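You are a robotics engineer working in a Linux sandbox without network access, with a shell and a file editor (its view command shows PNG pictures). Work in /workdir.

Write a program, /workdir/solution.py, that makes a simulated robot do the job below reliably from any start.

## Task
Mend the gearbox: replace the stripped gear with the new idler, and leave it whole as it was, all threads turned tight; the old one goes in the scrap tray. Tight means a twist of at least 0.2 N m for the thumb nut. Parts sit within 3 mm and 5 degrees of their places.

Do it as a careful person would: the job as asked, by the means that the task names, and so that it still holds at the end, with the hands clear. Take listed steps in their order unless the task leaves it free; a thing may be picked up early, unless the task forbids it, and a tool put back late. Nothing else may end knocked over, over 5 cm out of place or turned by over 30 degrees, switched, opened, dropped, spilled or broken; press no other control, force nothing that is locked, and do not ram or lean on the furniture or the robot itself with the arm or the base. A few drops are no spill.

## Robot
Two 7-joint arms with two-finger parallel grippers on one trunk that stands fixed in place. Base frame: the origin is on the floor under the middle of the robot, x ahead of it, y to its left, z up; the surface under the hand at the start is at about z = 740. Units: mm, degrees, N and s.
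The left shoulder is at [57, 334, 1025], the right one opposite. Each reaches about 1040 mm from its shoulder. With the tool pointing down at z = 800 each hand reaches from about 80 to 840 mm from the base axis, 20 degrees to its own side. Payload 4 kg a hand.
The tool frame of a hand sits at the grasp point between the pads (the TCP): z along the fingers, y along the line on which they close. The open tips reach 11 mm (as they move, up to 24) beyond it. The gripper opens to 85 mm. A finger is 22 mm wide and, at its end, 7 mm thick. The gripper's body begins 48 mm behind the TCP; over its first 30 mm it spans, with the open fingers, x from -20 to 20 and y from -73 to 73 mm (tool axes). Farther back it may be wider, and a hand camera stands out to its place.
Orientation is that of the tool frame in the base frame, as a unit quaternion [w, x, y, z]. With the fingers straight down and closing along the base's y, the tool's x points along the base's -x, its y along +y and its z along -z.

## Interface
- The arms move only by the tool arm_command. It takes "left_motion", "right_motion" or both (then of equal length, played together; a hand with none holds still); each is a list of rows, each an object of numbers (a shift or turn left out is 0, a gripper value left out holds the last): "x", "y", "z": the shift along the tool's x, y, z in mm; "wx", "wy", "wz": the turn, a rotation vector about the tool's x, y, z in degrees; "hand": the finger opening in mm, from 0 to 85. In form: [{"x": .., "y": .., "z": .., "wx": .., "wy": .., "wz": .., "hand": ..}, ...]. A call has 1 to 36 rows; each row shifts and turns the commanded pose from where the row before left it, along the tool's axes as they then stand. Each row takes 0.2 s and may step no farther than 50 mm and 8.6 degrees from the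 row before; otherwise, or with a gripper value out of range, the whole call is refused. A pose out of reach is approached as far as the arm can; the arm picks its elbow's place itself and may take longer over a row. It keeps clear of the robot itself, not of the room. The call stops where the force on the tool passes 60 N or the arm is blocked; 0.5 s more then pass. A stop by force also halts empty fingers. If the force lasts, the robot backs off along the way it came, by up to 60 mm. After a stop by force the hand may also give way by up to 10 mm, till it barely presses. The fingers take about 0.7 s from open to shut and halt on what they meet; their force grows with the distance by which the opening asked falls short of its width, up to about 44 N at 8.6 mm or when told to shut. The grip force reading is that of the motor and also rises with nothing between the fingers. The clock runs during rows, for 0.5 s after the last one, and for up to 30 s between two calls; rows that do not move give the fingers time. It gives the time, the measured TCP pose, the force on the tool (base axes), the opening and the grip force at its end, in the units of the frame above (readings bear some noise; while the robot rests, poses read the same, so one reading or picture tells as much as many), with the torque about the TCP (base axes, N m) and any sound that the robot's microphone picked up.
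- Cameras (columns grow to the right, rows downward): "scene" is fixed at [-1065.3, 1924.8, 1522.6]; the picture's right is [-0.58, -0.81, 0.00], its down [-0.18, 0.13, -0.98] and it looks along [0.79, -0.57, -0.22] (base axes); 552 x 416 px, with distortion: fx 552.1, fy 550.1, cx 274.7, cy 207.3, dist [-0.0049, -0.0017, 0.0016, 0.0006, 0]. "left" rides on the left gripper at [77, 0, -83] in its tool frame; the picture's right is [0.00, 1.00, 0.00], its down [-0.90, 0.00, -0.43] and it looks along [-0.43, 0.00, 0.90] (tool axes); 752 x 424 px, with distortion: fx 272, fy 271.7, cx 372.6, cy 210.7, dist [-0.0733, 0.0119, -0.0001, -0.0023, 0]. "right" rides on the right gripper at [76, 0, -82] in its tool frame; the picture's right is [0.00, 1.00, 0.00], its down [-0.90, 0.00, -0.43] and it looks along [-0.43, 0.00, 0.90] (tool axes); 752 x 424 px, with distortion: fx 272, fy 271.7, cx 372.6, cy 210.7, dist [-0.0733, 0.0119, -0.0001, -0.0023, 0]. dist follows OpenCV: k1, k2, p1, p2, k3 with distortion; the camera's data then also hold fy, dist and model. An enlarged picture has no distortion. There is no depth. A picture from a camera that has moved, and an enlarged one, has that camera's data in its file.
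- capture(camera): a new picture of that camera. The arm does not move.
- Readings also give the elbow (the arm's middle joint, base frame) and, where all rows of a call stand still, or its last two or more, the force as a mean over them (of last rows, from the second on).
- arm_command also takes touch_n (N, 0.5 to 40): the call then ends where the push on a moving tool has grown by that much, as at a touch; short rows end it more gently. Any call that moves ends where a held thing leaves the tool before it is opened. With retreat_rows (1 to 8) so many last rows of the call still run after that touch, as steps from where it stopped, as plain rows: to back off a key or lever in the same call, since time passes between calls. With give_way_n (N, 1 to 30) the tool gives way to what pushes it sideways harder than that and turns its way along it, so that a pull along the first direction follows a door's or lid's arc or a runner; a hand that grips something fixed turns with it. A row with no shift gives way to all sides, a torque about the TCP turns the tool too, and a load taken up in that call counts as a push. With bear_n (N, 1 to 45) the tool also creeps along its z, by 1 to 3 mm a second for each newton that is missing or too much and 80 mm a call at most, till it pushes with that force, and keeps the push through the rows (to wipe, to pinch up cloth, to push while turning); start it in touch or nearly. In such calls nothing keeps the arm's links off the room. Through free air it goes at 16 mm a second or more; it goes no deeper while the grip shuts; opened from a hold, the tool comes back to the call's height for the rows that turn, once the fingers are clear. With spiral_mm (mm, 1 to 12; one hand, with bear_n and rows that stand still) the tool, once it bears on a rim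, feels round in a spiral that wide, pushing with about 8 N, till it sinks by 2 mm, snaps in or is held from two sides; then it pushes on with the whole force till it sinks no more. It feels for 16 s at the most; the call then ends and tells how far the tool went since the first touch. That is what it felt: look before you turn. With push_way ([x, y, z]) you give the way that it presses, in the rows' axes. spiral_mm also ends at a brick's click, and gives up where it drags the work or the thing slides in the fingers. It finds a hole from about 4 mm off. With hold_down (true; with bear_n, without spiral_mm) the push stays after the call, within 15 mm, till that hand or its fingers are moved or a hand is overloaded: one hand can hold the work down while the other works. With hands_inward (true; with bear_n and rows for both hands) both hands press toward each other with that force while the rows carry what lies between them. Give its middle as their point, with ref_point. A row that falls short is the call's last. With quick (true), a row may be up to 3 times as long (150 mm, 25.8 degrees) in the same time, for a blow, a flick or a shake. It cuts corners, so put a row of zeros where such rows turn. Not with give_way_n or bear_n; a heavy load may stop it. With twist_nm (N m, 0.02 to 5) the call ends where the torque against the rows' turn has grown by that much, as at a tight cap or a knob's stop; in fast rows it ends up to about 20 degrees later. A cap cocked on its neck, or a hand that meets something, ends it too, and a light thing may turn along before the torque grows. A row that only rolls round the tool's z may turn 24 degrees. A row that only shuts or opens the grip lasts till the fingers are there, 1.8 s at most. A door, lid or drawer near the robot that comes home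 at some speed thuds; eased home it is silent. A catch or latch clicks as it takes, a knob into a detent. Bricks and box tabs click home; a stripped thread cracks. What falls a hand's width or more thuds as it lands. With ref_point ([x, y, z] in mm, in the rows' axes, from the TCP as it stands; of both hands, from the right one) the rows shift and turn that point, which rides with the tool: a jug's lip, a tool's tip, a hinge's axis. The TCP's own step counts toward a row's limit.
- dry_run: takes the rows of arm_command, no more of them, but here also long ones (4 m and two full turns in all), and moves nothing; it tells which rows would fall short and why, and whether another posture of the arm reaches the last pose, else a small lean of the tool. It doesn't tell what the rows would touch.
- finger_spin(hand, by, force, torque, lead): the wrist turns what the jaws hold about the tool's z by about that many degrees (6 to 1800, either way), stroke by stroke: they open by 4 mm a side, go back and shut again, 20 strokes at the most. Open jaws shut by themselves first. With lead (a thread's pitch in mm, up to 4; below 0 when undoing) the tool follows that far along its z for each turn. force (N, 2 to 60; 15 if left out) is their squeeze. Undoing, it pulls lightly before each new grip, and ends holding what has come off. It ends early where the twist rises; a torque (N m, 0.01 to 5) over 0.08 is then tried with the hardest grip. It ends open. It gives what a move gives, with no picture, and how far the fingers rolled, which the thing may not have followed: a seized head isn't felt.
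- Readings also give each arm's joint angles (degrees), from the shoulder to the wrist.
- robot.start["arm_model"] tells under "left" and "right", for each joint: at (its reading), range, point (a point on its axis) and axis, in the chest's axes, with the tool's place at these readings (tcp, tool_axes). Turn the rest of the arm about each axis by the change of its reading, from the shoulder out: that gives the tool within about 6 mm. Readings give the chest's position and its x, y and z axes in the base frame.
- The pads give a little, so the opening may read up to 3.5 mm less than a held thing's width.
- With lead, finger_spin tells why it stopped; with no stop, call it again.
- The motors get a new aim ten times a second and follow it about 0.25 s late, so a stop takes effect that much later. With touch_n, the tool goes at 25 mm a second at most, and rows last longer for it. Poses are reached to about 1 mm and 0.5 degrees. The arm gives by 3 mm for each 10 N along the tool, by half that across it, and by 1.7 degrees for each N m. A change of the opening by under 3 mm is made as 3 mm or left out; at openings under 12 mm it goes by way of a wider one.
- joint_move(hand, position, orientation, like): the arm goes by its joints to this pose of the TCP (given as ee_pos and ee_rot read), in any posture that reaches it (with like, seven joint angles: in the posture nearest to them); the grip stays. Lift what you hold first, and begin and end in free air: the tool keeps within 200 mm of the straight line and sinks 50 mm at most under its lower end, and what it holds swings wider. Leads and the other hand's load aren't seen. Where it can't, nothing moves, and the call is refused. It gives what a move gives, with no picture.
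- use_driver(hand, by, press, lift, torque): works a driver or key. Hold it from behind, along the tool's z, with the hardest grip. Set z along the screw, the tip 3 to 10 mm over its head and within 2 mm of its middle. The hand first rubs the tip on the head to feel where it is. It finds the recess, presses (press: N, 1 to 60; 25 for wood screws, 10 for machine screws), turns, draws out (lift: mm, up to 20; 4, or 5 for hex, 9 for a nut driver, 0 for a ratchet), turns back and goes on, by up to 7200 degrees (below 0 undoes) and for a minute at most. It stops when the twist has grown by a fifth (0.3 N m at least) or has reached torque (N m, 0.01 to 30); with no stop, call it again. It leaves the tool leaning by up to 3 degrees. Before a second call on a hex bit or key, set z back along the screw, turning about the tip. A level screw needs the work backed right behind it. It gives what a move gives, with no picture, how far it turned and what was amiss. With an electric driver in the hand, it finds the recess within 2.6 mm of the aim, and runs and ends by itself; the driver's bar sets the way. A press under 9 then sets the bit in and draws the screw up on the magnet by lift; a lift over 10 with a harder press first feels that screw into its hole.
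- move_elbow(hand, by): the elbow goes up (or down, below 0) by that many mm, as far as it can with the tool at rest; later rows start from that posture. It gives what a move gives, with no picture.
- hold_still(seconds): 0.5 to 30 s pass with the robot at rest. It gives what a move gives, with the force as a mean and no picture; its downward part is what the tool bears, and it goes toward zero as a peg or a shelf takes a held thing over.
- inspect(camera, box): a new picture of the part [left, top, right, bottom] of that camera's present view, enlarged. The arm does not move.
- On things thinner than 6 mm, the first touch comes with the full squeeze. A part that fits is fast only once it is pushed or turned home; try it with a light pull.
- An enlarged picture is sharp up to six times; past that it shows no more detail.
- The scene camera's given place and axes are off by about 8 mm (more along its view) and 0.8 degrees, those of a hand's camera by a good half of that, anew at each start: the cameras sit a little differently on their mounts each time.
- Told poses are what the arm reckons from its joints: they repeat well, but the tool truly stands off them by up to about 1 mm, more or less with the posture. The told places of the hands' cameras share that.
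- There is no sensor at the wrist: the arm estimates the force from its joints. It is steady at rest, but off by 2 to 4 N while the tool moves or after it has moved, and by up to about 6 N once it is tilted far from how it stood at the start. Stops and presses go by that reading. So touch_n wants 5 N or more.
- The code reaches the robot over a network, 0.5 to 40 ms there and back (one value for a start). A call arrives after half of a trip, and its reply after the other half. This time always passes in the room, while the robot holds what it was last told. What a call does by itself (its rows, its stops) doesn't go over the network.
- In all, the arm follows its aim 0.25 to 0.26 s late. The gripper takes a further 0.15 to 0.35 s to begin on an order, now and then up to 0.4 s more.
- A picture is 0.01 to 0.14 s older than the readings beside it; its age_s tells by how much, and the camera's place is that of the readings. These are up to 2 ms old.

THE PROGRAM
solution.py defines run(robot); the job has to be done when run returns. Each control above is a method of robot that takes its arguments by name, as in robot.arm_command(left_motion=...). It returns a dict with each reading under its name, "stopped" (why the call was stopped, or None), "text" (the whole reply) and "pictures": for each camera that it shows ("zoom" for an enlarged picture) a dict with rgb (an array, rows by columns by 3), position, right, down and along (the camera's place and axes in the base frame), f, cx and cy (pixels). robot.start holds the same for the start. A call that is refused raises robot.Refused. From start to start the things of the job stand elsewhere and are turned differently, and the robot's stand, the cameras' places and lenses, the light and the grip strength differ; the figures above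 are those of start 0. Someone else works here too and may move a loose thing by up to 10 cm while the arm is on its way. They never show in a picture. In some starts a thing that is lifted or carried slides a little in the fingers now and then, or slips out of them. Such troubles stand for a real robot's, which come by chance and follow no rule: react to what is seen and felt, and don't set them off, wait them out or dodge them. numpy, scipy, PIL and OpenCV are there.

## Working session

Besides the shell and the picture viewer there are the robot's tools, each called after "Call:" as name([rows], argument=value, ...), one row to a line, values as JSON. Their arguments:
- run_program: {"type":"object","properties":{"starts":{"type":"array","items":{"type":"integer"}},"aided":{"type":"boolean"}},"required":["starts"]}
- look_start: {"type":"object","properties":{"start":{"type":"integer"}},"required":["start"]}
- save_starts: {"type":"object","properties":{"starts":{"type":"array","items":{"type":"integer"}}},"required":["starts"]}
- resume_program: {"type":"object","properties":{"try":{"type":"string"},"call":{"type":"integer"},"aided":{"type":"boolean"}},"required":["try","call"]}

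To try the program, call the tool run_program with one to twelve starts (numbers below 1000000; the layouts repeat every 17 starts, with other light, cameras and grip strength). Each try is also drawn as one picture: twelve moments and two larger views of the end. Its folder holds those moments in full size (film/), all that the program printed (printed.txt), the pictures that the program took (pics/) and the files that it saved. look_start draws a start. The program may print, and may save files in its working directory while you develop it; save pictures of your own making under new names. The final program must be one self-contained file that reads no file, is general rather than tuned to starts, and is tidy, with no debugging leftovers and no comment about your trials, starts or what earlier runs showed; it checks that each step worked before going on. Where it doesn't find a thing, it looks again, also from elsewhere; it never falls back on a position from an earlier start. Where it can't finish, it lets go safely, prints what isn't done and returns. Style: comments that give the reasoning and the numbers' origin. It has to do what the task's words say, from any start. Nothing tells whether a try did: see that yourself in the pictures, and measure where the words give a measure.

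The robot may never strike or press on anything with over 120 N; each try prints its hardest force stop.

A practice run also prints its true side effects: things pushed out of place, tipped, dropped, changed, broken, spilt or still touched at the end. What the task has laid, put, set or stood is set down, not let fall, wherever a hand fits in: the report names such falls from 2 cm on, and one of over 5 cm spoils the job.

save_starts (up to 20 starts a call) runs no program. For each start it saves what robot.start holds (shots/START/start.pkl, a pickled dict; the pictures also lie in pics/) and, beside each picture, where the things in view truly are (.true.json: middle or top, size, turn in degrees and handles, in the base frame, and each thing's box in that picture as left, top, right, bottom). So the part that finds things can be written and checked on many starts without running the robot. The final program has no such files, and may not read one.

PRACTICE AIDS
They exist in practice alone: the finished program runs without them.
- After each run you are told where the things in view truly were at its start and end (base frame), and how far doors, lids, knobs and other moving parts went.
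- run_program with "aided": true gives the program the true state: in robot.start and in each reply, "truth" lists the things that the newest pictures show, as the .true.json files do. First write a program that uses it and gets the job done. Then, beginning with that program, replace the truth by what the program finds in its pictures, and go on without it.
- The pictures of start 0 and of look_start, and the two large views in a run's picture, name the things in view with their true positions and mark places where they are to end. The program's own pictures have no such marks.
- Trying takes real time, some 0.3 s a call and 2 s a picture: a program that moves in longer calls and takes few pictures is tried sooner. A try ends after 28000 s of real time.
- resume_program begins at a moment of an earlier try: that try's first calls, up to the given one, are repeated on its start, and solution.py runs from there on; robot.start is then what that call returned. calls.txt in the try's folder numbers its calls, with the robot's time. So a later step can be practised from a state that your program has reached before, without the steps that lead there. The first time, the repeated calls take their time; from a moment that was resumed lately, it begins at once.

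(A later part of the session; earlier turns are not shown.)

```bash
cd /workdir && cat src/30_hand.py src/40_map.py
```

```text
# ---------------------------------------------------------------------------- the hands
SHOULDER = np.array([57.0, 334.0, 1025.0])      # the left one, as the task gives it
UPPER_ARM, FOREARM, WRIST_BACK = 424.0, 314.0, 309.0    # the last up to the TCP; by the arm model
STRETCH_LEAST, STRETCH_EASY, STRETCH_MOST = 290.0, 695.0, 727.0     # shoulder to wrist; the straight arm spans 734
ROLL_RANGE = 300.0              # of the last joint's 360, with room for the elbow's swing
TIP = 24.0                      # the fingertips stand this far beyond the TCP when gripping
DOWN = np.diag([-1.0, 1.0, -1.0])
ROW_TURN, ROW_ROLL = 8.4, 24.0  # the limits of a row, the first with a margin for rounding
EMPTY = 6.0                     # fingers that shut further hold none of the parts
USUAL_POSTURE = [-20, 25, -50, 85, 18, 82, 145]     # joint angles with room to reach all over the bench
TOUCH = 7.0                     # clear of the 2 to 4 N by which the moving arm's estimate is off
NUDGE = 16.0                    # lets a chamfer push the arm aside by 1.5 mm, at 7 N a mm

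# Corners of the fingers, gripper, camera and wrist in the tool frame, for keeping clear.
HAND_OUTLINE = np.array(
    [(sx * x, sy * y, z) for x, y, z in ((11, 28, TIP), (11, 50, -15), (20, 73, -48), (20, 35, -48))
     for sx in (-1, 1) for sy in (-1, 1)]
    + [(x, y, z) for x, z in ((60, -70), (100, -75), (100, -115), (72, -150)) for y in (-21, 21)]
    + [(50 * np.cos(a), 50 * np.sin(a), z) for a in np.arange(0, 6.28, 0.79) for z in (-130, -220, -320)], float)


def tip_reach(opening):
    """How far the fingertips stand beyond the TCP. They swing on 57 mm links: 11 open, 24 shut."""
    return np.sqrt(57.0 ** 2 - ((opening - 11.0) / 2) ** 2) - 33.0


def finger_outline(opening):
    """Points on both fingers in the tool frame; they thicken from 7 mm at their ends."""
    return np.array([(x, side * (opening / 2 + share * thick), tip_reach(opening) - back)
                     for thick, back in ((7, 0), (8, 6), (9, 12), (12.5, 17), (16, 22), (19, 28), (22, 34), (25, 40))
                     for share in (0, 1) for side in (-1, 1) for x in (-11, 0, 11)])


class Pose(namedtuple("Pose", "place yaw tilt")):
    """A tool pose: fingers down, then tilted (a rotation vector), then turned about the vertical.
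    At yaw 0 the camera is on the robot's side of the fingers. Yaw is not wrapped, because it
    stands for the last joint's angle."""

    @property
    def axes(self):
        return turn(self.yaw * UP) @ turn(self.tilt) @ DOWN

    def raised(self, by):
        return self._replace(place=self.place + by * UP)

    def at_least(self, z):
        return self if self.place[2] >= z else self._replace(place=at_height(self.place, z))

    def toward(self, other, share):
        return Pose(*(a + share * (b - a) for a, b in zip(self, other)))

    def rows_to(self, other, step):
        """How many rows it takes to get there, at step mm a row."""
        swept = abs(other.yaw - self.yaw) + np.linalg.norm(other.tilt - self.tilt)
        return int(np.ceil(max(np.linalg.norm(other.place - self.place) / step, swept / ROW_TURN, 1)))

    def to_world(self, points):
        return self.place + points @ self.axes.T


def lean_tilt(lean):
    """A lean about the line on which the fingers close; above 0 it dips the camera."""
    return np.array([0.0, -lean, 0.0])


class Grip(namedtuple("Grip", "face tilt twist")):
    """How a part sits in the hand: the middle of its top face in the tool frame, the tool's
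    tilt at which it is upright, and its bearing less the tool's yaw."""

    def pose(self, face, yaw):
        """The tool pose that has the part upright with its top face at that place."""
        pose = Pose(np.zeros(3), yaw, self.tilt)
        return pose._replace(place=face - pose.to_world(self.face))


def planned_grip(kind, lean):
    """A round part stands upright between pads that lean about their closing line. Its axis
    crosses them 5 mm from their ends, nearer to the low corner the more they lean."""
    pad = np.array([0.15 * lean, 0.0, TIP - 5.0])
    angle = np.radians(abs(lean))
    low_corner = 5.0 * np.cos(angle) + (11.0 - abs(pad[0])) * np.sin(angle)
    up = Pose(pad, 0.0, lean_tilt(lean)).axes.T @ UP
    return Grip(pad + (kind.depth - low_corner) * up, lean_tilt(lean), 0.0)


class Hand:
    """One arm with its gripper and camera. Every move is reckoned from the measured pose."""

    def __init__(self, robot, readings, name):
        self.robot, self.readings, self.name = robot, readings, name
        self.side = 1.0 if name == "left" else -1.0
        self.shoulder = SHOULDER * [1, self.side, 1]
        self.eye = Eye()
        self.first_view = View(robot.start["pictures"][name], self.eye)
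        self.first_pose = self.pose
        self.box = None             # the gearbox as this arm measures it
        self.part = None            # what it holds, and how
        self.grip = None

    @property
    def pose(self):
        w, x, y, z = self.readings[self.name + "_ee_rot"]
        return self.pose_with(np.array(self.readings[self.name + "_ee_pos"], float),
                              Rotation.from_quat([x, y, z, w]).as_matrix())

    def pose_with(self, place, axes):
        """The pose with these tool axes, its yaw as near as can be to the middle of the wrist's range."""
        swing = tilt_onto(UP, -axes[:, 2])
        middle = self.yaw_at(place, ROLL_RANGE / 2)
        yaw = middle + wrap(bearing(-(turn(-swing) @ axes)[:, 0]) - middle)
        return Pose(place, yaw, turn(-yaw * UP) @ swing)

    @property
    def opening(self):
        return float(self.readings[self.name + "_grip_width"])

    @property
    def bench(self):
        """The bench top's height as this arm measures it."""
        return self.box.middle[2]

    def load(self):
        """Points on the held part, in the tool frame."""
        return self.grip.face + np.vstack(self.part.kind.shapes()) @ Pose(None, -self.grip.twist, self.grip.tilt).axes

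    def yaw_at(self, place, roll):
        """The yaw at which the last joint has used this much of its range."""
        return bearing(place - self.shoulder) + self.side * roll

    def yaws(self, place, period=15.0, offset=0.0):
        """All yaws of the form offset + k * period that the wrist can take at that place."""
        low, high = sorted(self.yaw_at(place, roll) for roll in (0.0, ROLL_RANGE))
        return np.arange(low + (offset - low) % period, high, period)

    def arm(self, pose):
        """From the shoulder to the wrist."""
        return pose.to_world(np.array([0.0, 0.0, -WRIST_BACK])) - self.shoulder

    def stretch(self, pose):
        return float(np.linalg.norm(self.arm(pose)))

    def wrist_bend(self, pose):
        """The least angle between tool and forearm, wherever the arm puts its elbow. Near 0 the
        wrist may flip over, and at 117 it is at its stop."""
        arm, stretch = self.arm(pose), self.stretch(pose)
        forearm = (stretch ** 2 + FOREARM ** 2 - UPPER_ARM ** 2) / (2 * stretch * FOREARM)
        return float(np.degrees(np.arccos(arm @ pose.axes[:, 2] / stretch) - np.arccos(np.clip(forearm, -1, 1))))

    def crowds_trunk(self, pose):
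        """The wrist would be hard by the chest, or under the other arm."""
        wrist = self.shoulder + self.arm(pose)
        return wrist[0] < 180 or gap(wrist, self.shoulder * [1, -1, 1]) < 280

    def forearm_outline(self, pose):
        """Points that the forearm stays above, with the elbow swung to either side."""
        arm = self.arm(pose)
        return np.array([self.shoulder + share * arm + side * heading(bearing(arm) + 90)
                         for share in (0.5, 0.7, 0.9) for side in (-90, 0, 90)])

    def drawn_in(self, pose, limit):
        """The pose, shifted toward the shoulder till the arm's stretch is within the limit."""
        arm = self.arm(pose)
        excess = np.hypot(*arm[:2]) - np.sqrt(max(limit ** 2 - arm[2] ** 2, 0.0))
        return pose._replace(place=pose.place - max(excess, 0.0) * heading(bearing(arm)))

    def send(self, rows, **options):
        """Play rows, 36 to a call; gives the reason if they were cut short."""
        for first in range(0, len(rows), 36):
            reply = self.robot.arm_command(**{self.name + "_motion": rows[first:first + 36]}, **options)
            self.readings.update(reply)
            if self.part is not None and self.opening < EMPTY:
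                self.lose_part()
            if reply["stopped"]:
                return reply["stopped"]
        return None

    def lose_part(self):
        part, self.part = self.part, None
        part.face, part.astray, part.holds = at_height(self.pose.place, self.bench + part.kind.height), True, []
        raise Slip(f"the {part.kind.name} slipped out of the fingers")

    def rows_through(self, legs):
        """Rows that go straight from pose to pose; a leg is a pose and the mm for each row."""
        rows, last = [], self.pose
        for goal, step in legs:
            count = last.rows_to(goal, step)
            stops = [last.toward(goal, k / count) for k in range(count + 1)]
            for a, b in zip(stops, stops[1:]):
                spin = Rotation.from_matrix(a.axes.T @ b.axes).as_rotvec(degrees=True)
                values = np.r_[a.axes.T @ (b.place - a.place), spin]
                rows.append(dict(zip(("x", "y", "z", "wx", "wy", "wz"), map(float, values))))
            last = goal
        return rows

    def move(self, poses, step, opening=None):
        """Through the poses by step mm a row; a still row at the end lets the arm catch up."""
        rows = self.rows_through([(pose, step) for pose in poses]) + [{}]
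        if opening is not None:
            rows[0]["hand"] = opening
        return self.send(rows)

    def feel(self, pose, force=TOUCH):
        """Down toward the pose till the first touch, the last 14 mm at 10 mm a second.
        Tells whether there was a touch."""
        legs = [(pose.raised(14), 4.0)] if self.pose.place[2] > pose.place[2] + 18 else []
        return self.send(self.rows_through(legs + [(pose, 2.0)]), touch_n=force) is not None

    def is_contorted(self):
        """With the shoulder or the wrist bent the other way, the arm soon runs into a joint's stop."""
        joints = self.readings[self.name + "_joint angles"]
        return joints[1] < 0 or joints[5] < 0 or abs(joints[4]) > 120

    def take_usual_posture(self):
        """By the joints. The tool may stray and sink 50 mm, so this is done above the leaflets."""
        high = self.drawn_in(Pose(at_height(self.pose.place, 1110.0), 0.0, np.zeros(3)), STRETCH_EASY - 40).place
        self.move([self.pose.raised(60), self.pose._replace(place=high)], 30.0)
        self.readings.update(self.robot.joint_move(hand=self.name, position=high.tolist(), orientation=[0, 0, 1, 0],
                                                   like=USUAL_POSTURE))

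    def set_opening(self, width):
        return self.send([{"hand": float(width)}])

    def look(self):
        return View(self.robot.capture(camera=self.name)["pictures"][self.name], self.eye)

    def zoom(self, point, radius):
        """An enlarged picture that shows at least this radius around the point."""
        as_at_first = self.first_pose.to_world((point - self.pose.place) @ self.pose.axes)
        size = self.first_view.size
        half = np.clip(radius / self.first_view.pixel_size(as_at_first), size[1] / 12, size[1] / 2 - 1)
        half = half * size / size[1]
        middle = np.clip(self.first_view.project(as_at_first), half, size - half)
        box = [int(value) for value in np.r_[middle - half, middle + half]]
        return View(self.robot.inspect(camera=self.name, box=box)["pictures"]["zoom"], self.eye)


def roll_rows(angle, lead=0.0):
    """Rows that turn the tool counterclockwise, seen from above, and rise by lead for each turn."""
    count = int(np.ceil(abs(angle) / ROW_ROLL))
    return [{"wz": -angle / count, "z": -lead * angle / count / 360}] * count


# ---------------------------------------------------------------------------- the bench
class Footprint(namedtuple("Footprint", "middle yaw half height")):
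    """A box that stands on the bench."""

    def beyond(self, points):
        """How far points lie outside its outline; below 0 inside."""
        along, across = (np.abs((points - self.middle) @ heading(self.yaw + by)) for by in (0, 90))
        return np.maximum(along - self.half[0], across - self.half[1])

    def distance(self, points):
        """From the nearest of the points; below 0 if one is inside."""
        return float(np.maximum(self.beyond(points), points[:, 2] - BENCH_Z - self.height).min())

    def walls(self, thickness=8.0):
        """The four walls that it has if it is hollow."""
        return [Footprint(self.middle + (self.half[k % 2] - thickness / 2) * heading(self.yaw + 90 * k),
                          self.yaw + 90 * k, (thickness / 2, self.half[1 - k % 2]), self.height) for k in range(4)]


class BenchMap:
    """How high things stand on the bench, on the safe side: whatever no picture has shown
    to be bare bench counts as occupied."""

    CELL = 4.0
    CORNER = np.array([60.0, -800.0])
    LEVEL = 10.0
    UNKNOWN_HEIGHT = 85.0       # the tallest tools on such a bench
    LOOSE_HEIGHT = 25.0         # any part may be moved anywhere, so carry over at least this
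    LEAFLET_HEIGHT = 270.0
    LEAFLET_SLOPE = 4.0         # twice as steep as they lean back

    def __init__(self):
        self.x, self.y = np.mgrid[self.CORNER[0]:1150:self.CELL, self.CORNER[1]:800:self.CELL]
        self.points = np.stack([self.x, self.y, np.full_like(self.x, BENCH_Z)], -1)
        self.things = {}        # footprints of what has been recognised or put down
        self.survey([], {})

    def disc(self, radius):
        return cv2.getStructuringElement(cv2.MORPH_ELLIPSE, (2 * int(round(radius / self.CELL)) + 1,) * 2)

    def covered(self, print_, margin=0.0):
        return print_.beyond(self.points) < margin

    def survey(self, views, things):
        bare, white = np.zeros(self.x.shape, bool), np.zeros(self.x.shape, bool)
        for view in views:
            bare |= view.sample(view.colours()["bench"].astype(np.float32), self.points) > 0.9
            white |= view.sample(view.colours()["white"].astype(np.float32), self.points) > 0.5
        # Stray greenish specks are not bench; what lies outside the bench's outline is floor.
        bare = cv2.morphologyEx(bare.astype(np.uint8), cv2.MORPH_OPEN, self.disc(4)) > 0
        broad = cv2.morphologyEx(bare.astype(np.uint8), cv2.MORPH_OPEN, self.disc(24))
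        self.top = np.zeros(bare.shape, np.uint8)
        if broad.any():
            cv2.fillConvexPoly(self.top, cv2.convexHull(cv2.findNonZero(broad)), 1)
        self.bare = bare & (self.top > 0)
        # A known thing hides some bench behind it, which needn't count as a tall unknown.
        known = np.zeros(bare.shape, bool)
        for print_ in things.values():
            known |= self.covered(print_, 25.0)
        hidden = ~bare & ~known
        paper = cv2.morphologyEx((white & hidden & (self.top > 0)).astype(np.uint8), cv2.MORPH_CLOSE, self.disc(30)) & hidden
        paper = cv2.dilate(cv2.morphologyEx(paper, cv2.MORPH_OPEN, self.disc(32)), self.disc(16)) & hidden
        # A leaflet may hide a corner of the bench, and stand on it.
        self.paper = (paper > 0) | (cv2.dilate(paper, self.disc(80)) > self.top)
        unknown = hidden & (paper == 0) & (cv2.erode(self.top, self.disc(12)) > 0)
        bulky = cv2.morphologyEx(unknown.astype(np.uint8), cv2.MORPH_CLOSE, self.disc(8))
        bulky = cv2.morphologyEx(bulky, cv2.MORPH_OPEN, self.disc(8)) > 0
        self.things, self.unknown = dict(things), unknown | bulky
        self.ground = np.maximum(self.leaflets(), bulky * self.UNKNOWN_HEIGHT)
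        self.refresh()

    def leaflets(self):
        """The leaflets' heights. They face the gearbox and lean away from it, but their ends and
        backs are upright, and there they get a margin of 16 mm."""
        if "gearbox" not in self.things:
            return self.paper * self.LEAFLET_HEIGHT
        forward = self.things["gearbox"].middle - self.points
        forward /= np.linalg.norm(forward, axis=-1, keepdims=True) + 1e-6
        steps = np.arange(0, 16 + self.LEAFLET_HEIGHT / self.LEAFLET_SLOPE, self.CELL)
        behind_foot = np.cumprod([self.paper[self.cells(self.points + step * forward)] for step in steps], 0).sum(0)
        height = np.clip(self.LEAFLET_SLOPE * (behind_foot * self.CELL - 16), 0, self.LEAFLET_HEIGHT)
        return cv2.dilate(height, self.disc(16))

    def note(self, name, print_):
        """Enter where a thing is now; None when it has left the bench."""
        self.things.pop(name, None)
        if print_ is not None:
            self.things[name] = print_
        self.refresh()

    def refresh(self):
        height = self.ground.copy()
        for print_ in self.things.values():
            height = np.maximum(height, self.covered(print_) * print_.height)
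        self.skyline = cv2.dilate(height.astype(np.float32), self.disc(12))
        # For each level, the distance to the nearest thing that stands higher.
        self.room = np.array([
            cv2.distanceTransform((height <= level).astype(np.uint8), cv2.DIST_L2, 5).clip(0, 100) * self.CELL
            for level in np.arange(0, self.LEAFLET_HEIGHT + 1, self.LEVEL)])

    def cells(self, points):
        index = np.round((points[..., :2] - self.CORNER) / self.CELL).astype(int)
        return tuple(np.moveaxis(np.clip(index, 0, np.array(self.x.shape) - 1), -1, 0))

    def is_low(self, place):
        """Neither a leaflet nor a known thing is at this place."""
        cell = self.cells(place)
        return not self.paper[cell] and not any(self.covered(p)[cell] for p in self.things.values())

    def clearance(self, points):
        """The least sideways distance from these points to anything as high as they are."""
        levels = np.clip((points[:, 2] - BENCH_Z) // self.LEVEL, 0, len(self.room) - 1).astype(int)
        return float(self.room[(levels,) + self.cells(points)].min())

    def height_at(self, points, floor=LOOSE_HEIGHT):
        return BENCH_Z + np.maximum(self.skyline[self.cells(points)], floor)

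    def lift_needed(self, points, floor=LOOSE_HEIGHT):
        """How far these points must rise to pass 10 mm over everything."""
        return float(np.max(self.height_at(points, floor) + 10.0 - points[:, 2]))

    def on_top(self, view):
        """The mask of the view's pixels that look at the bench rather than past it."""
        pixels = np.dstack(np.meshgrid(*(np.arange(2.0, size, 4) for size in view.size)))
        return cv2.resize(self.top[self.cells(view.on_plane(pixels, BENCH_Z))], tuple(view.size))

    def free_places(self, half, yaws, near, roll):
        """Places (with their yaws) where a rectangle has bare bench all round, nearest first.
        Those count as farther that are nearer to the bench's edge than a part may roll, or beyond
        the easy reach of an upright tool."""
        to_edge = ndimage.distance_transform_edt(self.top) * self.CELL
        to_shoulder = np.hypot(self.x - SHOULDER[0], np.abs(self.y) - SHOULDER[1])
        risk = (1.5 * np.maximum(0.0, roll - to_edge) + 3 * np.maximum(0.0, to_shoulder - STRETCH_EASY))[::3, ::3]
        free = self.bare & (to_edge > 16)
        for print_ in self.things.values():
            free &= ~self.covered(print_, 6.0)
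        span = int(np.hypot(*half) / self.CELL) + 1
        dx, dy = np.mgrid[-span:span + 1, -span:span + 1] * self.CELL
        places = []
        for extra, yaw in yaws:
            c, s, _ = heading(yaw)
            shape = (np.abs(dx * c + dy * s) <= half[0]) & (np.abs(dy * c - dx * s) <= half[1])
            fits = cv2.erode(free.astype(np.uint8), shape.astype(np.uint8))[::3, ::3] > 0
            places += [(gap(p, near) + extra + r, p, yaw) for p, r in zip(self.points[::3, ::3][fits], risk[fits])]
        places.sort(key=lambda entry: entry[0])
        return [(p, yaw) for _, p, yaw in places]
```

```bash
cd /workdir && cat src/50_work.py
```

```text
# ---------------------------------------------------------------------------- handling
class Part:
    """A loose part: where its top face is in the gearbox, where it was last, and its bearing (a
    tooth's, or the cover's length). Once astray, it may lie anywhere and any way up; holds
    lists how it has been tried since."""

    def __init__(self, kind, label, seat, yaw=0.0):
        self.kind, self.label, self.seat, self.face, self.yaw = kind, label, seat, seat, yaw
        self.astray, self.holds = False, []

    def is_over_seat(self):
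        """On its stud or shaft; a nut may still be up its thread."""
        return gap(self.face, self.seat) < 4 and -5 < self.face[2] - self.seat[2] < 10

    def shapes(self):
        return Lie(self.face, turn(self.yaw * UP), 1.0).shapes(self.kind)

    def footprint(self):
        height = self.face[2] - BENCH_Z + 2
        if self.kind is COVER:
            return Footprint(self.face - SHAFT_AT * heading(self.yaw), self.yaw, COVER_HALF, height)
        return Footprint(self.face, 0.0, (self.kind.radius,) * 2, height)


# Where a part's top face is to be. yaw: its bearing, None if any will do; leans: those the tool
# may have; roomy: the fingers are known to have room, whatever the map says.
Station = namedtuple("Station", "face yaw leans roomy")
ANY_LEAN = (0, 3, -3, 6, -6, 10, -10, 14, -14, 18, -18, 22, -22, 26, -26, 30, -30)
SMALL_LEAN = ANY_LEAN[:5]
HOVER = 42.0                    # from here the fingers pass over the gearbox and the camera sees under them
HIGH = 1060.0                   # the fingertips are above the leaflets from here on
TRIES = 5


def toward_robot(place):
    """On the robot's side of a place, a part stays in reach even if someone moves it."""
    return place - 40 * heading(bearing(place))


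class Mover:
    """Moving the hands about the bench, and carrying and setting down what they hold."""

    def __init__(self, robot):
        readings = dict(robot.start)
        self.hands = [Hand(robot, readings, name) for name in ("left", "right")]
        self.views = [hand.first_view for hand in self.hands]
        self.map = BenchMap()
        self.parked = set()

    # ---- moving about
    def park(self, hand):
        """High up and out to its own side, where the other arm has room."""
        if hand not in self.parked:
            place = np.array([420.0, 500.0 * hand.side, 1070.0])
            self.travel(hand, Pose(place, hand.yaw_at(place, 30.0), np.zeros(3)))
            self.parked.add(hand)

    def use(self, hand):
        for other in self.hands:
            if other is not hand:
                self.park(other)
        self.parked.discard(hand)

    def nearer_hand(self, place):
        return min(self.hands, key=lambda hand: gap(hand.shoulder, place) + (30 if hand in self.parked else 0))

    def outline(self, hand, pose):
        """Points on the hand and on what it holds."""
        return pose.to_world(HAND_OUTLINE if hand.part is None else np.vstack([HAND_OUTLINE, hand.load()]))

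    def travel(self, hand, goal, opening=None):
        """Go to the goal, or as near above it as is safe. A part is carried slowly and no higher
        than need be; an empty hand that has far to go goes over everything."""
        if hand.part is None and hand.is_contorted():
            hand.take_usual_posture()
        start, step = hand.pose, 35.0 if hand.part is None else 18.0
        distance = gap(start.place, goal.place)
        # Round about where it has just been looking, nothing unseen can stand.
        floor = 0.0 if distance < 70 else BenchMap.LOOSE_HEIGHT

        def lowest(pose):
            return pose.place[2] + self.map.lift_needed(self.outline(hand, pose), floor)

        ends = [pose.at_least(lowest(pose)) for pose in (start, goal)]
        ways = [pose.at_least(HIGH) for pose in ends] if hand.part is None and distance > 250 else ends
        if abs(goal.yaw - start.yaw) > 30:
            # Swung round at a steep lean, the tool would come into line with the forearm.
            ways = [pose._replace(tilt=np.zeros(3)) if np.linalg.norm(pose.tilt) > 22 else pose for pose in ways]
        stops = [ends[0], *(way for way, end in zip(ways, ends) if way is not end), ends[1]]
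        # Rising, or turning with a lean, may take the wrist farther out than it is at either end.
        limit = min(max(STRETCH_EASY + 10, *map(hand.stretch, ends)), STRETCH_MOST)
        poses = ends[:1] + [hand.drawn_in(a.toward(b, share), limit) for a, b in zip(stops, stops[1:])
                            for share in np.linspace(0, 1, 3 * a.rows_to(b, 0.9 * step) + 1)[1:]]
        least = ndimage.maximum_filter1d([lowest(pose) for pose in poses], 7, mode="nearest")
        path = [pose.at_least(z) for pose, z in zip(poses[::3], least[::3])]
        stopped = hand.move(path if path[0].place[2] > start.place[2] + 1 else path[1:], step, opening)
        if not stopped and np.linalg.norm(hand.pose.place - path[-1].place) > 4:
            stopped = hand.move(path[-1:], step)      # near full stretch the arm lags more
        off = np.linalg.norm(hand.pose.place - path[-1].place)
        dbg('travel', hand.name, path[-1].place, 'yaw %.0f' % goal.yaw, goal.tilt, 'top %.0f' % max(least), 'stretch %.0f' % hand.stretch(path[-1]), 'bend %.0f' % hand.wrist_bend(path[-1]), np.round(hand.readings[hand.name + '_joint angles'][4:]), 'off %.1f' % off, stopped or '')  #DBG
        if stopped or off > 10:
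            raise Mishap(f"the {hand.name} arm didn't get where it was going ({stopped})")

    # ---- planning
    def strain(self, hand, pose, roomy=True, hover=HOVER):
        """How near a pose comes to the arm's limits and to other things; infinite if too near."""
        stretch, bend = max(hand.stretch(pose), hand.stretch(pose.raised(hover))), hand.wrist_bend(pose)
        if not STRETCH_LEAST < stretch < STRETCH_MOST or not 6 < bend < 110 or hand.crowds_trunk(pose):
            return np.inf
        points = HAND_OUTLINE[HAND_OUTLINE[:, 2] < -40] if roomy else HAND_OUTLINE
        room = self.map.clearance(np.vstack([pose.to_world(points), hand.forearm_outline(pose)]))
        if room < 6:
            return np.inf
        return max(0.0, stretch - STRETCH_EASY) / 10 + max(0.0, 25 - bend) / 3 + max(0.0, 40 - room) / 4

    def best_pose(self, hand, grip, station, period=360.0):
        """The easiest pose at a station, and its cost. A round part allows any yaw; otherwise
        yaws a period apart do."""
        if station.yaw is None:
            yaws = hand.yaws(station.face)
        else:
            yaws = hand.yaws(station.face, period, station.yaw - grip.twist)
        # Other things being equal, the wrist turns least: from where it is, or mostly is.
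        best, handy = (np.inf, None), hand.yaw_at(station.face, 20) if hand.part is None else hand.pose.yaw
        for yaw in yaws:
            pose = grip.pose(station.face, yaw)
            cost = self.strain(hand, pose, station.roomy) + abs(yaw - handy) / 250
            if cost < best[0]:
                best = (cost, pose)
        return best

    def plan(self, kind, stations, hands=None):
        """The hand and grip that serve all the stations best, with the pose at the first.
        The fingers close along the cover's length, so that it can't swing between them."""
        best = (np.inf, None)
        for hand in hands or self.hands:
            for lean in min((station.leans for station in stations), key=len):
                extra = 0.5 * abs(lean) + (1.0 if lean else 0.0) + (0.5 if hand in self.parked else 0.0)
                for twist in (90.0, -90.0) if kind is COVER else (0.0,):
                    if extra < best[0]:
                        grip = planned_grip(kind, lean)._replace(twist=twist)
                        options = [self.best_pose(hand, grip, station) for station in stations]
                        cost = extra + sum(option[0] for option in options)
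                        if cost < best[0]:
                            best = (cost, (hand, grip, options[0][1]))
        return best[1]

    def station_of(self, part):
        raised = part.face[2] > BENCH_Z + part.kind.height + 12
        return Station(part.face, part.yaw if part.kind is COVER else None, ANY_LEAN, raised)

    def free_station(self, part, hand, grip, near, suits=None, yaws=None):
        """The nearest bare place where this grip can set the part down; one that suits, if there is any.
        yaws: the bearings allowed there, each with the detour in mm that it is worth avoiding."""
        # A round part that drops from the gearbox's height may roll some 180 mm.
        half, offset, roll = np.full(2, part.kind.radius + 6), 0.0, 180.0
        if part.kind is COVER:
            half, offset, roll = np.array([COVER_HALF[0] - 4, COVER_HALF[1]]), SHAFT_AT, 110.0
            yaws = [(abs(by), hand.box.yaw + by) for by in range(-150, 181, 30)]
        for test, margin in product((suits, None), (14, 6)):
            tried = set()
            for middle, yaw in self.map.free_places(half + margin, yaws or [(0, 0.0)], near, roll):
                square = (yaw, *(middle // 24))     # one place in each is enough
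                if square in tried:
                    continue
                tried.add(square)
                face = at_height(middle, hand.bench + part.kind.height) + offset * heading(yaw)
                station = Station(face, yaw if yaws else None, ANY_LEAN, False)
                if (self.best_pose(hand, grip, station)[0] < (4 if len(tried) < 150 else np.inf)
                        and (test is None or test(station))):
                    return station
                if test and len(tried) > 1500:
                    break
        raise Failed(f"there is no free place for the {part.label}")

    def leads_to(self, kind, goal):
        """The test whether some hand can take a part from a station on to the goal, with 15 mm of
        reach to spare."""
        def test(station):
            farther = station._replace(face=station.face + 15 * heading(bearing(station.face)))
            return all(self.plan(kind, [start, goal]) for start in (farther, station))

        return test

    # ---- looking
    def viewpoint(self, hand, focus, roll, lean=0.0, height=130.0, past=45):
        """A pose from which the camera has the focus well clear of the fingers, or None. If it can,
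        the tool stands that far past the focus; the less, the more the camera sees it from the side."""
        inward = heading(bearing(hand.shoulder - focus))
        best = (np.inf, None)
        for ahead in (45, 15, -15, -40):
            for back in (0, 30, 60, 100, 150, 220):
                yaw = hand.yaw_at(focus, roll)
                place = at_height(focus, BENCH_Z + height) + ahead * heading(yaw) + back * inward
                pose = Pose(place, hand.yaw_at(place, roll), lean_tilt(lean))
                pose = pose.raised(max(0.0, self.map.lift_needed(pose.to_world(HAND_OUTLINE))))
                cost = (self.strain(hand, pose, False, 0.0) + (abs(past - ahead) + back) / 15
                        + (pose.place[2] - place[2]) / 10)
                if cost < best[0]:
                    best = (cost, pose)
        return best[1]

    def views_of(self, focus, rolls=(20, 200), height=190.0):
        """New pictures of a place, from opposite sides, by the nearer hand."""
        hand = self.nearer_hand(focus)
        self.use(hand)
        views = []
        for roll in rolls:
            pose = self.viewpoint(hand, focus, roll, 0.0, height)
            if pose is not None:
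                self.travel(hand, pose, 85.0)
                views.append(hand.look())
        return views

    def check_grip(self, hand):
        """Measure how the part sits in the fingers now, since it may have slid."""
        part, pose = hand.part, hand.pose
        guess = pose.to_world(hand.grip.face)
        view = hand.zoom(guess, 62.0 if part.kind is COVER else 30.0)
        upright = turn(pose.yaw * UP) @ turn(pose.tilt) @ turn(-hand.grip.tilt) @ UP
        lie = measure(view, part.kind, guess, upright, 9.0, (0.0, -5.0, 4.0, -10.0), may_tip=True)
        dbg('grip', part.label, lie and ((lie.face - guess) @ pose.axes, 'tilt %.1f' % slant(lie.axis), 'yaw %.1f' % bearing(lie.frame[:, 0]), 'exp %.1f' % (pose.yaw + hand.grip.twist), 'q %.2f' % lie.quality), 'w', hand.opening)  #DBG
        if lie is None:
            return False
        frame = turn(-pose.tilt) @ turn(-pose.yaw * UP) @ lie.frame
        tilt = tilt_onto(frame[:, 2], UP)
        hand.grip = Grip((lie.face - pose.place) @ pose.axes, tilt, bearing(turn(tilt) @ frame[:, 0]))
        return True

    # ---- lifting and leaving
    def lift(self, hand):
        """Slowly straight up, till the part is off any stud or shaft. None weighs over 1 N, so
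        a pull of 30 N, or an arm that stays behind, means that it is caught."""
        part, pose = hand.part, hand.pose
        foot = pose.to_world(hand.load())[:, 2].min() - hand.bench
        pin_top = STUD_TOP if part.kind in (NUT, COVER) else SHAFT_TOP
        goal = pose.raised(max(8.0, pin_top + 5 - foot) if foot > 15 else 8.0)
        stopped = hand.send(hand.rows_through([(goal, 4.0)]) + [{}], touch_n=30.0)
        if stopped or hand.pose.place[2] < goal.place[2] - 4.5:
            self.release(hand)
            part.astray = True
            raise Mishap(f"the {part.label} jams")

    def release(self, hand):
        part, hand.part = hand.part, None
        pose = hand.pose
        part.face, part.yaw = pose.to_world(hand.grip.face), pose.yaw + hand.grip.twist
        hand.set_opening(min(hand.opening + 16, 85))
        hand.move([hand.pose.raised(part.kind.depth + 12)], 8.0)

    def set_down(self, hand, station):
        """Lower the part till it stands. False, and still held, if it met something else first."""
        pose = self.best_pose(hand, hand.grip, station)[1]
        if pose is None:
            return False
        self.travel(hand, pose.raised(12))
        touched = hand.feel(pose.raised(-10))
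        above = hand.pose.place[2] - pose.place[2]
        dbg('set down', hand.part.label, station.face, 'above %.1f' % above, touched)  #DBG
        # A part that has slid down in the fingers meets the bench early. One that is held askew
        # can't be measured there, so the touch has to be believed.
        if touched and above < (18 if hand.part.astray else 7):
            part = hand.part
            self.release(hand)
            part.face = at_height(part.face, station.face[2])
            return True
        hand.move([hand.pose.raised(15)], 8.0)
        return False

    def lay_aside(self, hand, near=None, suits=None, yaws=None):
        """Put what the hand holds on a bare place of the bench."""
        part = hand.part
        self.map.note(part.label, None)
        for _ in range(TRIES):
            station = self.free_station(part, hand, hand.grip, hand.pose.place if near is None else near, suits, yaws)
            if self.set_down(hand, station):
                self.map.note(part.label, part.footprint())
                return
            self.map.note(f"something at {station.face.round()}", Footprint(station.face, 0.0, (30.0, 30.0), 30.0))
            if not part.astray:
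                self.check_grip(hand)
        raise Failed(f"the {part.label} couldn't be set down")

    def lay_aside_for(self, hand, goal):
        """Lay the part aside within easy reach of where it is to go later."""
        self.lay_aside(hand, toward_robot(goal.face), self.leads_to(hand.part.kind, goal))
```

```bash
cd /workdir && cat src/55_rescue.py
```

```text
# ---------------------------------------------------------------------------- fetching
# The tool's leans for setting a part down. The two at the ends are a quarter turn apart; beyond
# them the gripper or the camera comes too near the bench.
REST_LEANS = (-56, -48, -40, -30, -20, -10, 0, 10, 20, 28, 34)

# A way to hold a fallen part: the tool's axes, the index of the cylinder between the pads, the
# tool's lean when the part is set down again, and the part's slant then (None: as it comes).
Way = namedtuple("Way", "axes handle lean slant")


def ways_to_hold(kind, lie):
    """Across a cylinder, the pads hold the part square, and leaning the tool over turns it: from
    upside down onto its side, and from there upright. Where there is no room for that, a round
    part is pinched from any side, just to fetch it out."""
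    frame = turn(bearing(lie.axis) * UP) @ turn([0.0, slant(lie.axis), 0.0])
    ends = [(0, 0)] if kind is COVER else {(0, 0), *((tip, kind.widest) for tip in (0, 90, -90, 180))}
    for spin in range(0, 360, 15):
        for lean, (tip, handle) in product(REST_LEANS, ends):
            axes = frame @ Pose(None, spin, lean_tilt(lean + tip)).axes
            if slant(-axes[:, 2]) < 2 - REST_LEANS[0] and abs(axes[2, 1]) < 0.6:
                yield Way(axes, handle, lean, abs(tip))
        for lean in () if kind is COVER else (0, 20, -20):
            yield Way(Pose(None, spin, lean_tilt(lean)).axes, kind.widest, lean, None)


def place_in_pads(kind, lie, way):
    """Where the tool has to be, how wide the part is there, and how much of it the pads cover
    (in mm). The part goes as deep as it can while the fingertips clear what it rests on, both
    now and when it is set down."""
    _, top, foot = kind.body[way.handle]
    middle, axis = lie.face - lie.axis * (top + foot) / 2, lie.axis @ way.axes
    shapes = [(shape - middle) @ way.axes for shape in lie.shapes(kind)]
    body = np.vstack(shapes)
    across = (body if way.slant is None else shapes[way.handle])[:, 1]
    width = float(np.ptp(across))
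    tips, end = finger_outline(width)[:12], tip_reach(width)
    limits = [(-axes[2], body) for axes in (way.axes, Pose(None, 0.0, lean_tilt(way.lean)).axes)]
    if way.handle == 0 and kind is not NUT:
        limits.append((-axis, shapes[0]))       # the disc or plate beneath the hub
    at = np.array([0.0, -(across.max() + across.min()) / 2, end - 8.0])
    for down, points in limits:
        in_pad = down * [1, 0, 1]
        at += max(0.0, (tips @ down).max() + 1.5 - ((at + points) @ down).max()) * in_pad / (in_pad @ in_pad)
    line = at + np.outer(np.linspace(-0.5, 0.5, 21) * (foot - top), axis)
    covered = np.mean((np.abs(line[:, 0]) < 10.5) & (line[:, 2] < end - 0.5)) * (foot - top)
    return middle - way.axes @ at, width, float(covered)


def resting_grip(kind, lie, way, pose):
    """The grip as if the part were upright when the tool leans as it will for setting it down.
    The bearing of a part on its side is that of its top."""
    rest = Pose(None, 0.0, lean_tilt(way.lean))
    down, body = -rest.axes[2], (np.vstack(lie.shapes(kind)) - pose.place) @ pose.axes
    middle = (lie.face - lie.axis * kind.height / 2 - pose.place) @ pose.axes
    mark = (lie.frame[:, 0] if kind is COVER else lie.axis) @ pose.axes
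    return Grip(middle + down * (((body - middle) @ down).max() - kind.height), rest.tilt, bearing(rest.axes @ mark))


class Worker(Mover):
    """Finding and taking parts, also those that have been moved or have fallen."""

    def __init__(self, robot):
        super().__init__(robot)
        self.box = self.tray = None
        self.parts = []
        self.clutter = np.zeros_like(self.map.unknown)

    # ---- searching
    def without_others(self, part, views):
        """The views without what might be mistaken for the part; the floor is as yellow as brass."""
        pinion = [self.box.point(PINION_AT, height) + PINION_RADIUS * heading(angle)
                  for height in (GEAR_SEAT, PINION_TOP) for angle in range(0, 360, 30)]
        shapes = [np.array(pinion)] + [shape for other in self.parts if other is not part and not other.astray
                                       for shape in other.shapes()[:len(other.kind.body)]]
        return [view.without(shapes, self.map.on_top(view)) for view in views]

    def may_lie_at(self, place):
        """Not among the leaflets or the other things, some of which look like brass or white plastic."""
        cell = self.map.cells(place)
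        return self.map.top[cell] and not (self.map.paper[cell] or self.clutter[cell])

    def guesses(self, part):
        """Places where the part may be, the likeliest first. The whole bench is searched in each
        pair of pictures: from over its last place, then from higher up all round the gearbox."""
        last, kind = part.face, part.kind
        looks = [("brass", 6), ("white", 10)] if kind is COVER else [(kind.colour, kind.radius - 1), (kind.colour, 10)]
        ends = sorted((self.box.point(along) for along in (-220, 220)), key=lambda end: gap(end, last))
        lookouts = [(last, (20, 200), 190.0), (self.box.middle, (110, 290), 300.0)]
        lookouts += [(end, (20, 200), 300.0) for end in ends]
        x, y = np.mgrid[200:1100:2.5, -800:800:2.5]
        area, given = np.dstack([x, y, 0 * x]), []
        for focus, rolls, height in lookouts:
            views, found = self.without_others(part, self.views_of(focus, rolls, height)), []
            for rank, (colour, radius) in enumerate(looks if views else []):
                found += [(gap(place, last) / 1000 + 0.2 * rank - score, place)
                          for place, score in round_patches(views, colour, radius, BENCH_Z + 20.0, area)
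                          if self.may_lie_at(place)]
            found.sort(key=lambda entry: entry[0])
            dbg('candidates', part.label, [(round(float(-s), 2), p[:2].round()) for s, p in found[:5]])  #DBG
            most = len(given) + 3
            for _, place in found:
                if len(given) < most and all(gap(place, other) > 30 for other in given):
                    given.append(place)
                    yield place

    def study(self, part, guess):
        """How the part lies near the guess, from three sides; None if it isn't there."""
        hand, kind, views = self.nearer_hand(guess), part.kind, []
        self.use(hand)
        # High enough for a cover that lies askew on the studs.
        poses = list(filter(None, (self.viewpoint(hand, guess, roll, 0.0, 115.0, -15) for roll in (20, 150, 280))))
        if len(poses) < 2:
            return None
        for pose in sorted(poses, key=lambda pose: pose.yaw, reverse=hand.pose.yaw > hand.yaw_at(guess, 150)):
            self.travel(hand, pose, 85.0)
            views.append(hand.zoom(at_height(guess, BENCH_Z + 25), 110.0 if kind is COVER else 55.0 + kind.radius))
        self.views += views
        if kind is COVER:
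            hubs = [hand.box.point(SHAFT_AT - BUSH_BACK, GEAR_SEAT + IDLER.height), hand.box.point(PINION_AT, PINION_TOP)]
            lie = find_cover(views, guess, hand.bench, hubs + [other.face for other in self.parts if other is not part])
        else:
            lie = find_body(self.without_others(part, views), kind, guess, hand.bench, self.map.height_at)
        dbg_lie(self, hand, part, guess, views, lie)  #DBG
        fits = lie.quality > (CLEAR_FIT if kind is COVER else 0.3)
        return lie if fits and self.may_lie_at(lie.face - kind.pivot * lie.axis) else None

    def search(self, part, guess):
        for place in chain([] if guess is None else [guess], self.guesses(part)):
            lie = self.study(part, place)
            if lie is not None:
                return lie
        raise Failed(f"the {part.label} is nowhere to be found")

    # ---- righting
    def solids(self, part):
        """Boxes for the known things round a part, finer than the map."""
        def on_box(along, half, height):
            return Footprint(self.box.point(along), self.box.yaw, half, height)

        solids = [on_box(0, BOX_HALF, BASE_HEIGHT), *on_box(0, TUB_HALF, TUB_HEIGHT).walls(),
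                  on_box(0, (65, 28), TUB_HEIGHT), on_box(SHAFT_AT - BUSH_BACK, (10, 10), SHAFT_TOP),
                  on_box(SHAFT_AT, (3, 3), SHAFT_TOP), *(on_box(along, (6, 6), STUD_TOP) for along in STUD_AT)]
        for other in self.parts:
            for shape in other.shapes() if other is not part else ():
                half = np.ptp(shape @ turn(other.yaw * UP), axis=0)[:2] / 2
                solids.append(Footprint(shape.mean(0), other.yaw, half, shape[:, 2].max() - BENCH_Z))
        return solids + (self.tray.walls() if self.tray else [])

    def best_hold(self, part, lie):
        """The way, hand and pose that bring the part nearest to upright and have room, with the
        part's width and the fingers' opening."""
        def doubt(way):
            # A quarter turn that is left to do weighs more the longer it has gone on.
            quarters = (way.slant if way.slant is not None else slant(lie.axis) + 60) / 90
            failed = sum(np.trace(way.axes.T @ axes) > 2.85 for axes, missed in part.holds if missed)
            return (10 + 2 * len(part.holds)) * quarters + 12 * failed + (slant(-way.axes[:, 2]) + abs(way.lean)) / 30

        solids, best = self.solids(part), (np.inf, None)
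        for cost, way in sorted(((doubt(way), way) for way in ways_to_hold(part.kind, lie)), key=lambda e: e[0]):
            if cost > best[0]:
                break
            place, width, covered = place_in_pads(part.kind, lie, way)
            if covered < 3.5 or (place + HAND_OUTLINE[8:] @ way.axes.T)[:, 2].min() < BENCH_Z + 12:
                continue
            for play in (12.0, 5.0):
                fingers = place + np.vstack([finger_outline(width), finger_outline(width + play)]) @ way.axes.T
                room = np.array([solid.distance(fingers) for solid in solids])
                crowding = np.maximum(4 - room, 0).sum() + 25 * np.any(room < -1) + (12 - play) / 3
                for hand in self.hands:
                    pose = hand.pose_with(place, way.axes)
                    if abs(pose.yaw - hand.yaw_at(place, ROLL_RANGE / 2)) < ROLL_RANGE / 2:
                        total = (cost + crowding + 0.8 * max(0.0, 8 - covered) + self.strain(hand, pose)
                                 + (hand in self.parked))
                        if total < best[0]:
                            best = (total, (way, hand, pose, width, width + play))
        if best[1] is None:
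            raise Failed(f"the {part.label} lies where no hand can take it")
        dbg('hold', 'cost %.1f' % best[0], best[1][1].name, 'handle', best[1][0].handle, 'to', best[1][0].slant, 'lean', best[1][0].lean, 'from yaw %.0f' % best[1][2].yaw, best[1][2].tilt, 'open %.1f' % best[1][4], 'covered %.1f' % place_in_pads(part.kind, lie, best[1][0])[2])  #DBG
        return best[1]

    def can_be_righted(self, station):
        """Some hand has room to give a part here a quarter turn: one on its side is taken from
        beyond its top, one that is upside down from anywhere."""
        place = at_height(station.face, BENCH_Z + 30)
        period, yaw = (30.0, 0.0) if station.yaw is None else (360.0, station.yaw)
        return any(self.strain(hand, Pose(place, side, lean_tilt(lean))) < 3 for hand in self.hands
                   for lean, facing in ((REST_LEANS[-1], 180), (REST_LEANS[0], 0))
                   for side in hand.yaws(place, period, yaw + facing))

    def rescue(self, part, lie):
        """Take the fallen part and set it down in the open, nearer to upright if that can be done."""
        body = np.vstack(lie.shapes(part.kind))
        middle, half = (body.max(0) + body.min(0)) / 2, np.ptp(body, axis=0)[:2] / 2
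        heap = Footprint(middle, 0.0, half, body[:, 2].max() - BENCH_Z)
        self.map.survey(self.views, {**self.map.things, part.label: heap})
        self.map.note(part.label, None)
        way, hand, pose, width, opening = self.best_hold(part, lie)
        part.holds.append((way.axes, True))
        self.map.note(part.label, heap)
        self.use(hand)
        before = pose._replace(place=pose.place - 18 * pose.axes[:, 2])
        self.travel(hand, before.raised(15), opening)
        touched = hand.feel(before) or hand.feel(pose)
        arrived = np.linalg.norm(hand.pose.place - pose.place) < 3.5
        if arrived:
            hand.set_opening(0)
        dbg('rescue', part.label, 'touched', touched, hand.pose.place - pose.place, 'w', hand.opening)  #DBG
        # Held any wider, it is not the part, or not the part alone.
        if not arrived or not EMPTY < hand.opening < width + 3:
            hand.set_opening(opening)
            hand.move([before, before.raised(15)] if arrived else [hand.pose.raised(30)], 8.0)
            return
        hand.part, hand.grip = part, resting_grip(part.kind, lie, way, hand.pose)
        self.lift(hand)
        left = slant(lie.axis) if way.slant is None else way.slant
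        # If it can't be turned where it lay, it has to go somewhere else.
        away = 40.0 * len(part.holds) ** 0.5 if left > slant(lie.axis) - 30 else 0.0
        yaws = [(abs(by) / 3, hand.pose.yaw + hand.grip.twist + by) for by in range(-180, 180, 45)]
        self.lay_aside(hand, middle,
                       lambda station: left < 20 or (gap(station.face, middle) >= away and self.can_be_righted(station)),
                       yaws if 20 < left < 160 else None)
        part.astray, part.holds[-1] = way.slant != 0, (way.axes, False)

    def recover(self, part, insist=False):
        """Find a part that is astray and see that it stands upright, on the bench or over its seat.
        With insist it is set down anew even if it seems to stand well on the bench."""
        guess = None
        while part.astray:
            if len(part.holds) > 12:
                raise Failed(f"the {part.label} couldn't be stood upright")
            lie = self.search(part, guess)
            part.face, part.yaw = lie.face, bearing(lie.frame[:, 0])
            standing = at_height(lie.face, self.hands[0].bench + part.kind.height)
            if slant(lie.axis) < 15 and part.is_over_seat():
                part.face, part.astray = at_height(part.seat, lie.face[2]), False
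            elif slant(lie.axis) < 15 and abs(lie.face[2] - standing[2]) < 3 and not insist:
                part.face, part.astray = standing, False
            else:
                self.rescue(part, lie)
                guess, insist = part.face, False

    # ---- taking
    def examine(self, hand, part):
        """Measure a part that stands near its last place, from above. False if it isn't there."""
        radius, reach = (62.0, 55.0) if part.kind is COVER else (42.0, 16.0)
        view = hand.zoom(part.face, radius)
        lie = measure(view, part.kind, part.face, UP, reach, (0.0, 5.0), may_tip=False)
        dbg('examine', part.label, lie and (lie.face, lie.face - part.face, 'yaw %.1f' % bearing(lie.frame[:, 0]), 'q %.2f' % lie.quality))  #DBG
        if lie is None or abs(lie.face[2] - part.face[2]) > 9 or slant(lie.axis) > 8:
            return False
        # If it stands as high as it should, that height is surer than the one from its size.
        level = abs(lie.face[2] - part.face[2]) < (2.5 if part.kind is COVER else 5)
        part.face = view.on_plane(view.project(lie.face), part.face[2]) if level else lie.face
        part.yaw = bearing(lie.frame[:, 0])
        return True

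    def approach(self, part, goal, hands):
        """Find the part and hover over it with the hand and grip that suit it and its goal.
        Gives the hand, the grip, and whether they can also serve the goal."""
        for attempt in range(4):
            self.recover(part, insist=attempt > 1)
            self.map.note(part.label, None)
            for _ in range(3):
                here, last, last_yaw = self.station_of(part), part.face, part.yaw
                direct = self.plan(part.kind, [here, goal], hands) if goal else None
                plan = direct or self.plan(part.kind, [here])
                if plan is None:
                    break
                hand, grip, pose = plan
                self.use(hand)
                self.travel(hand, pose.raised(HOVER), 60.0)
                if not self.examine(hand, part):
                    break
                if gap(part.face, last) < 8 and (part.kind is not COVER or abs(wrap(part.yaw - last_yaw)) < 8):
                    return hand, grip, direct is not None
            part.astray = True
        raise Failed(f"the {part.label} can't be got at")

    def close_on(self, hand, part, grip, yaw):
        """From above it, put the fingers round the part and shut them."""
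        pose = grip.pose(part.face, yaw)
        stopped = hand.move([pose.raised(part.kind.depth + 14)], 15.0, part.kind.width + 14)
        touched = stopped or hand.feel(pose)
        if not touched or hand.pose.place[2] < pose.place[2] + 2:
            hand.set_opening(0)
            dbg('close', part.label, hand.pose.place - pose.place, 'w', hand.opening, 'force', hand.readings[hand.name + '_grasp_force'], touched)  #DBG
            # The pads give, so the opening may read up to 3.5 mm less than the width.
            if -3.5 < hand.opening - part.kind.width < 1.5:
                return
            hand.set_opening(part.kind.width + 20)
        hand.move([hand.pose.raised(HOVER)], 10.0)
        raise Mishap(f"the fingers missed the {part.label}")

    def take(self, part, goal=None, hands=None):
        """Pick the part up with a hand that can bring it to the goal. If no one grip can, the
        part is first set down nearer."""
        for _ in range(3):
            hand, grip, direct = self.approach(part, goal, hands)
            yaw = hand.pose.yaw
            if part.kind is COVER:
                yaw += wrap(part.yaw - grip.twist - yaw)
            self.close_on(hand, part, grip, yaw)
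            hand.part, hand.grip, part.holds = part, grip._replace(twist=wrap(part.yaw - hand.pose.yaw)), []
            self.lift(hand)
            if direct or goal is None:
                return hand
            self.lay_aside_for(hand, goal)
        raise Failed(f"the {part.label} can't be brought within reach of its place")
```

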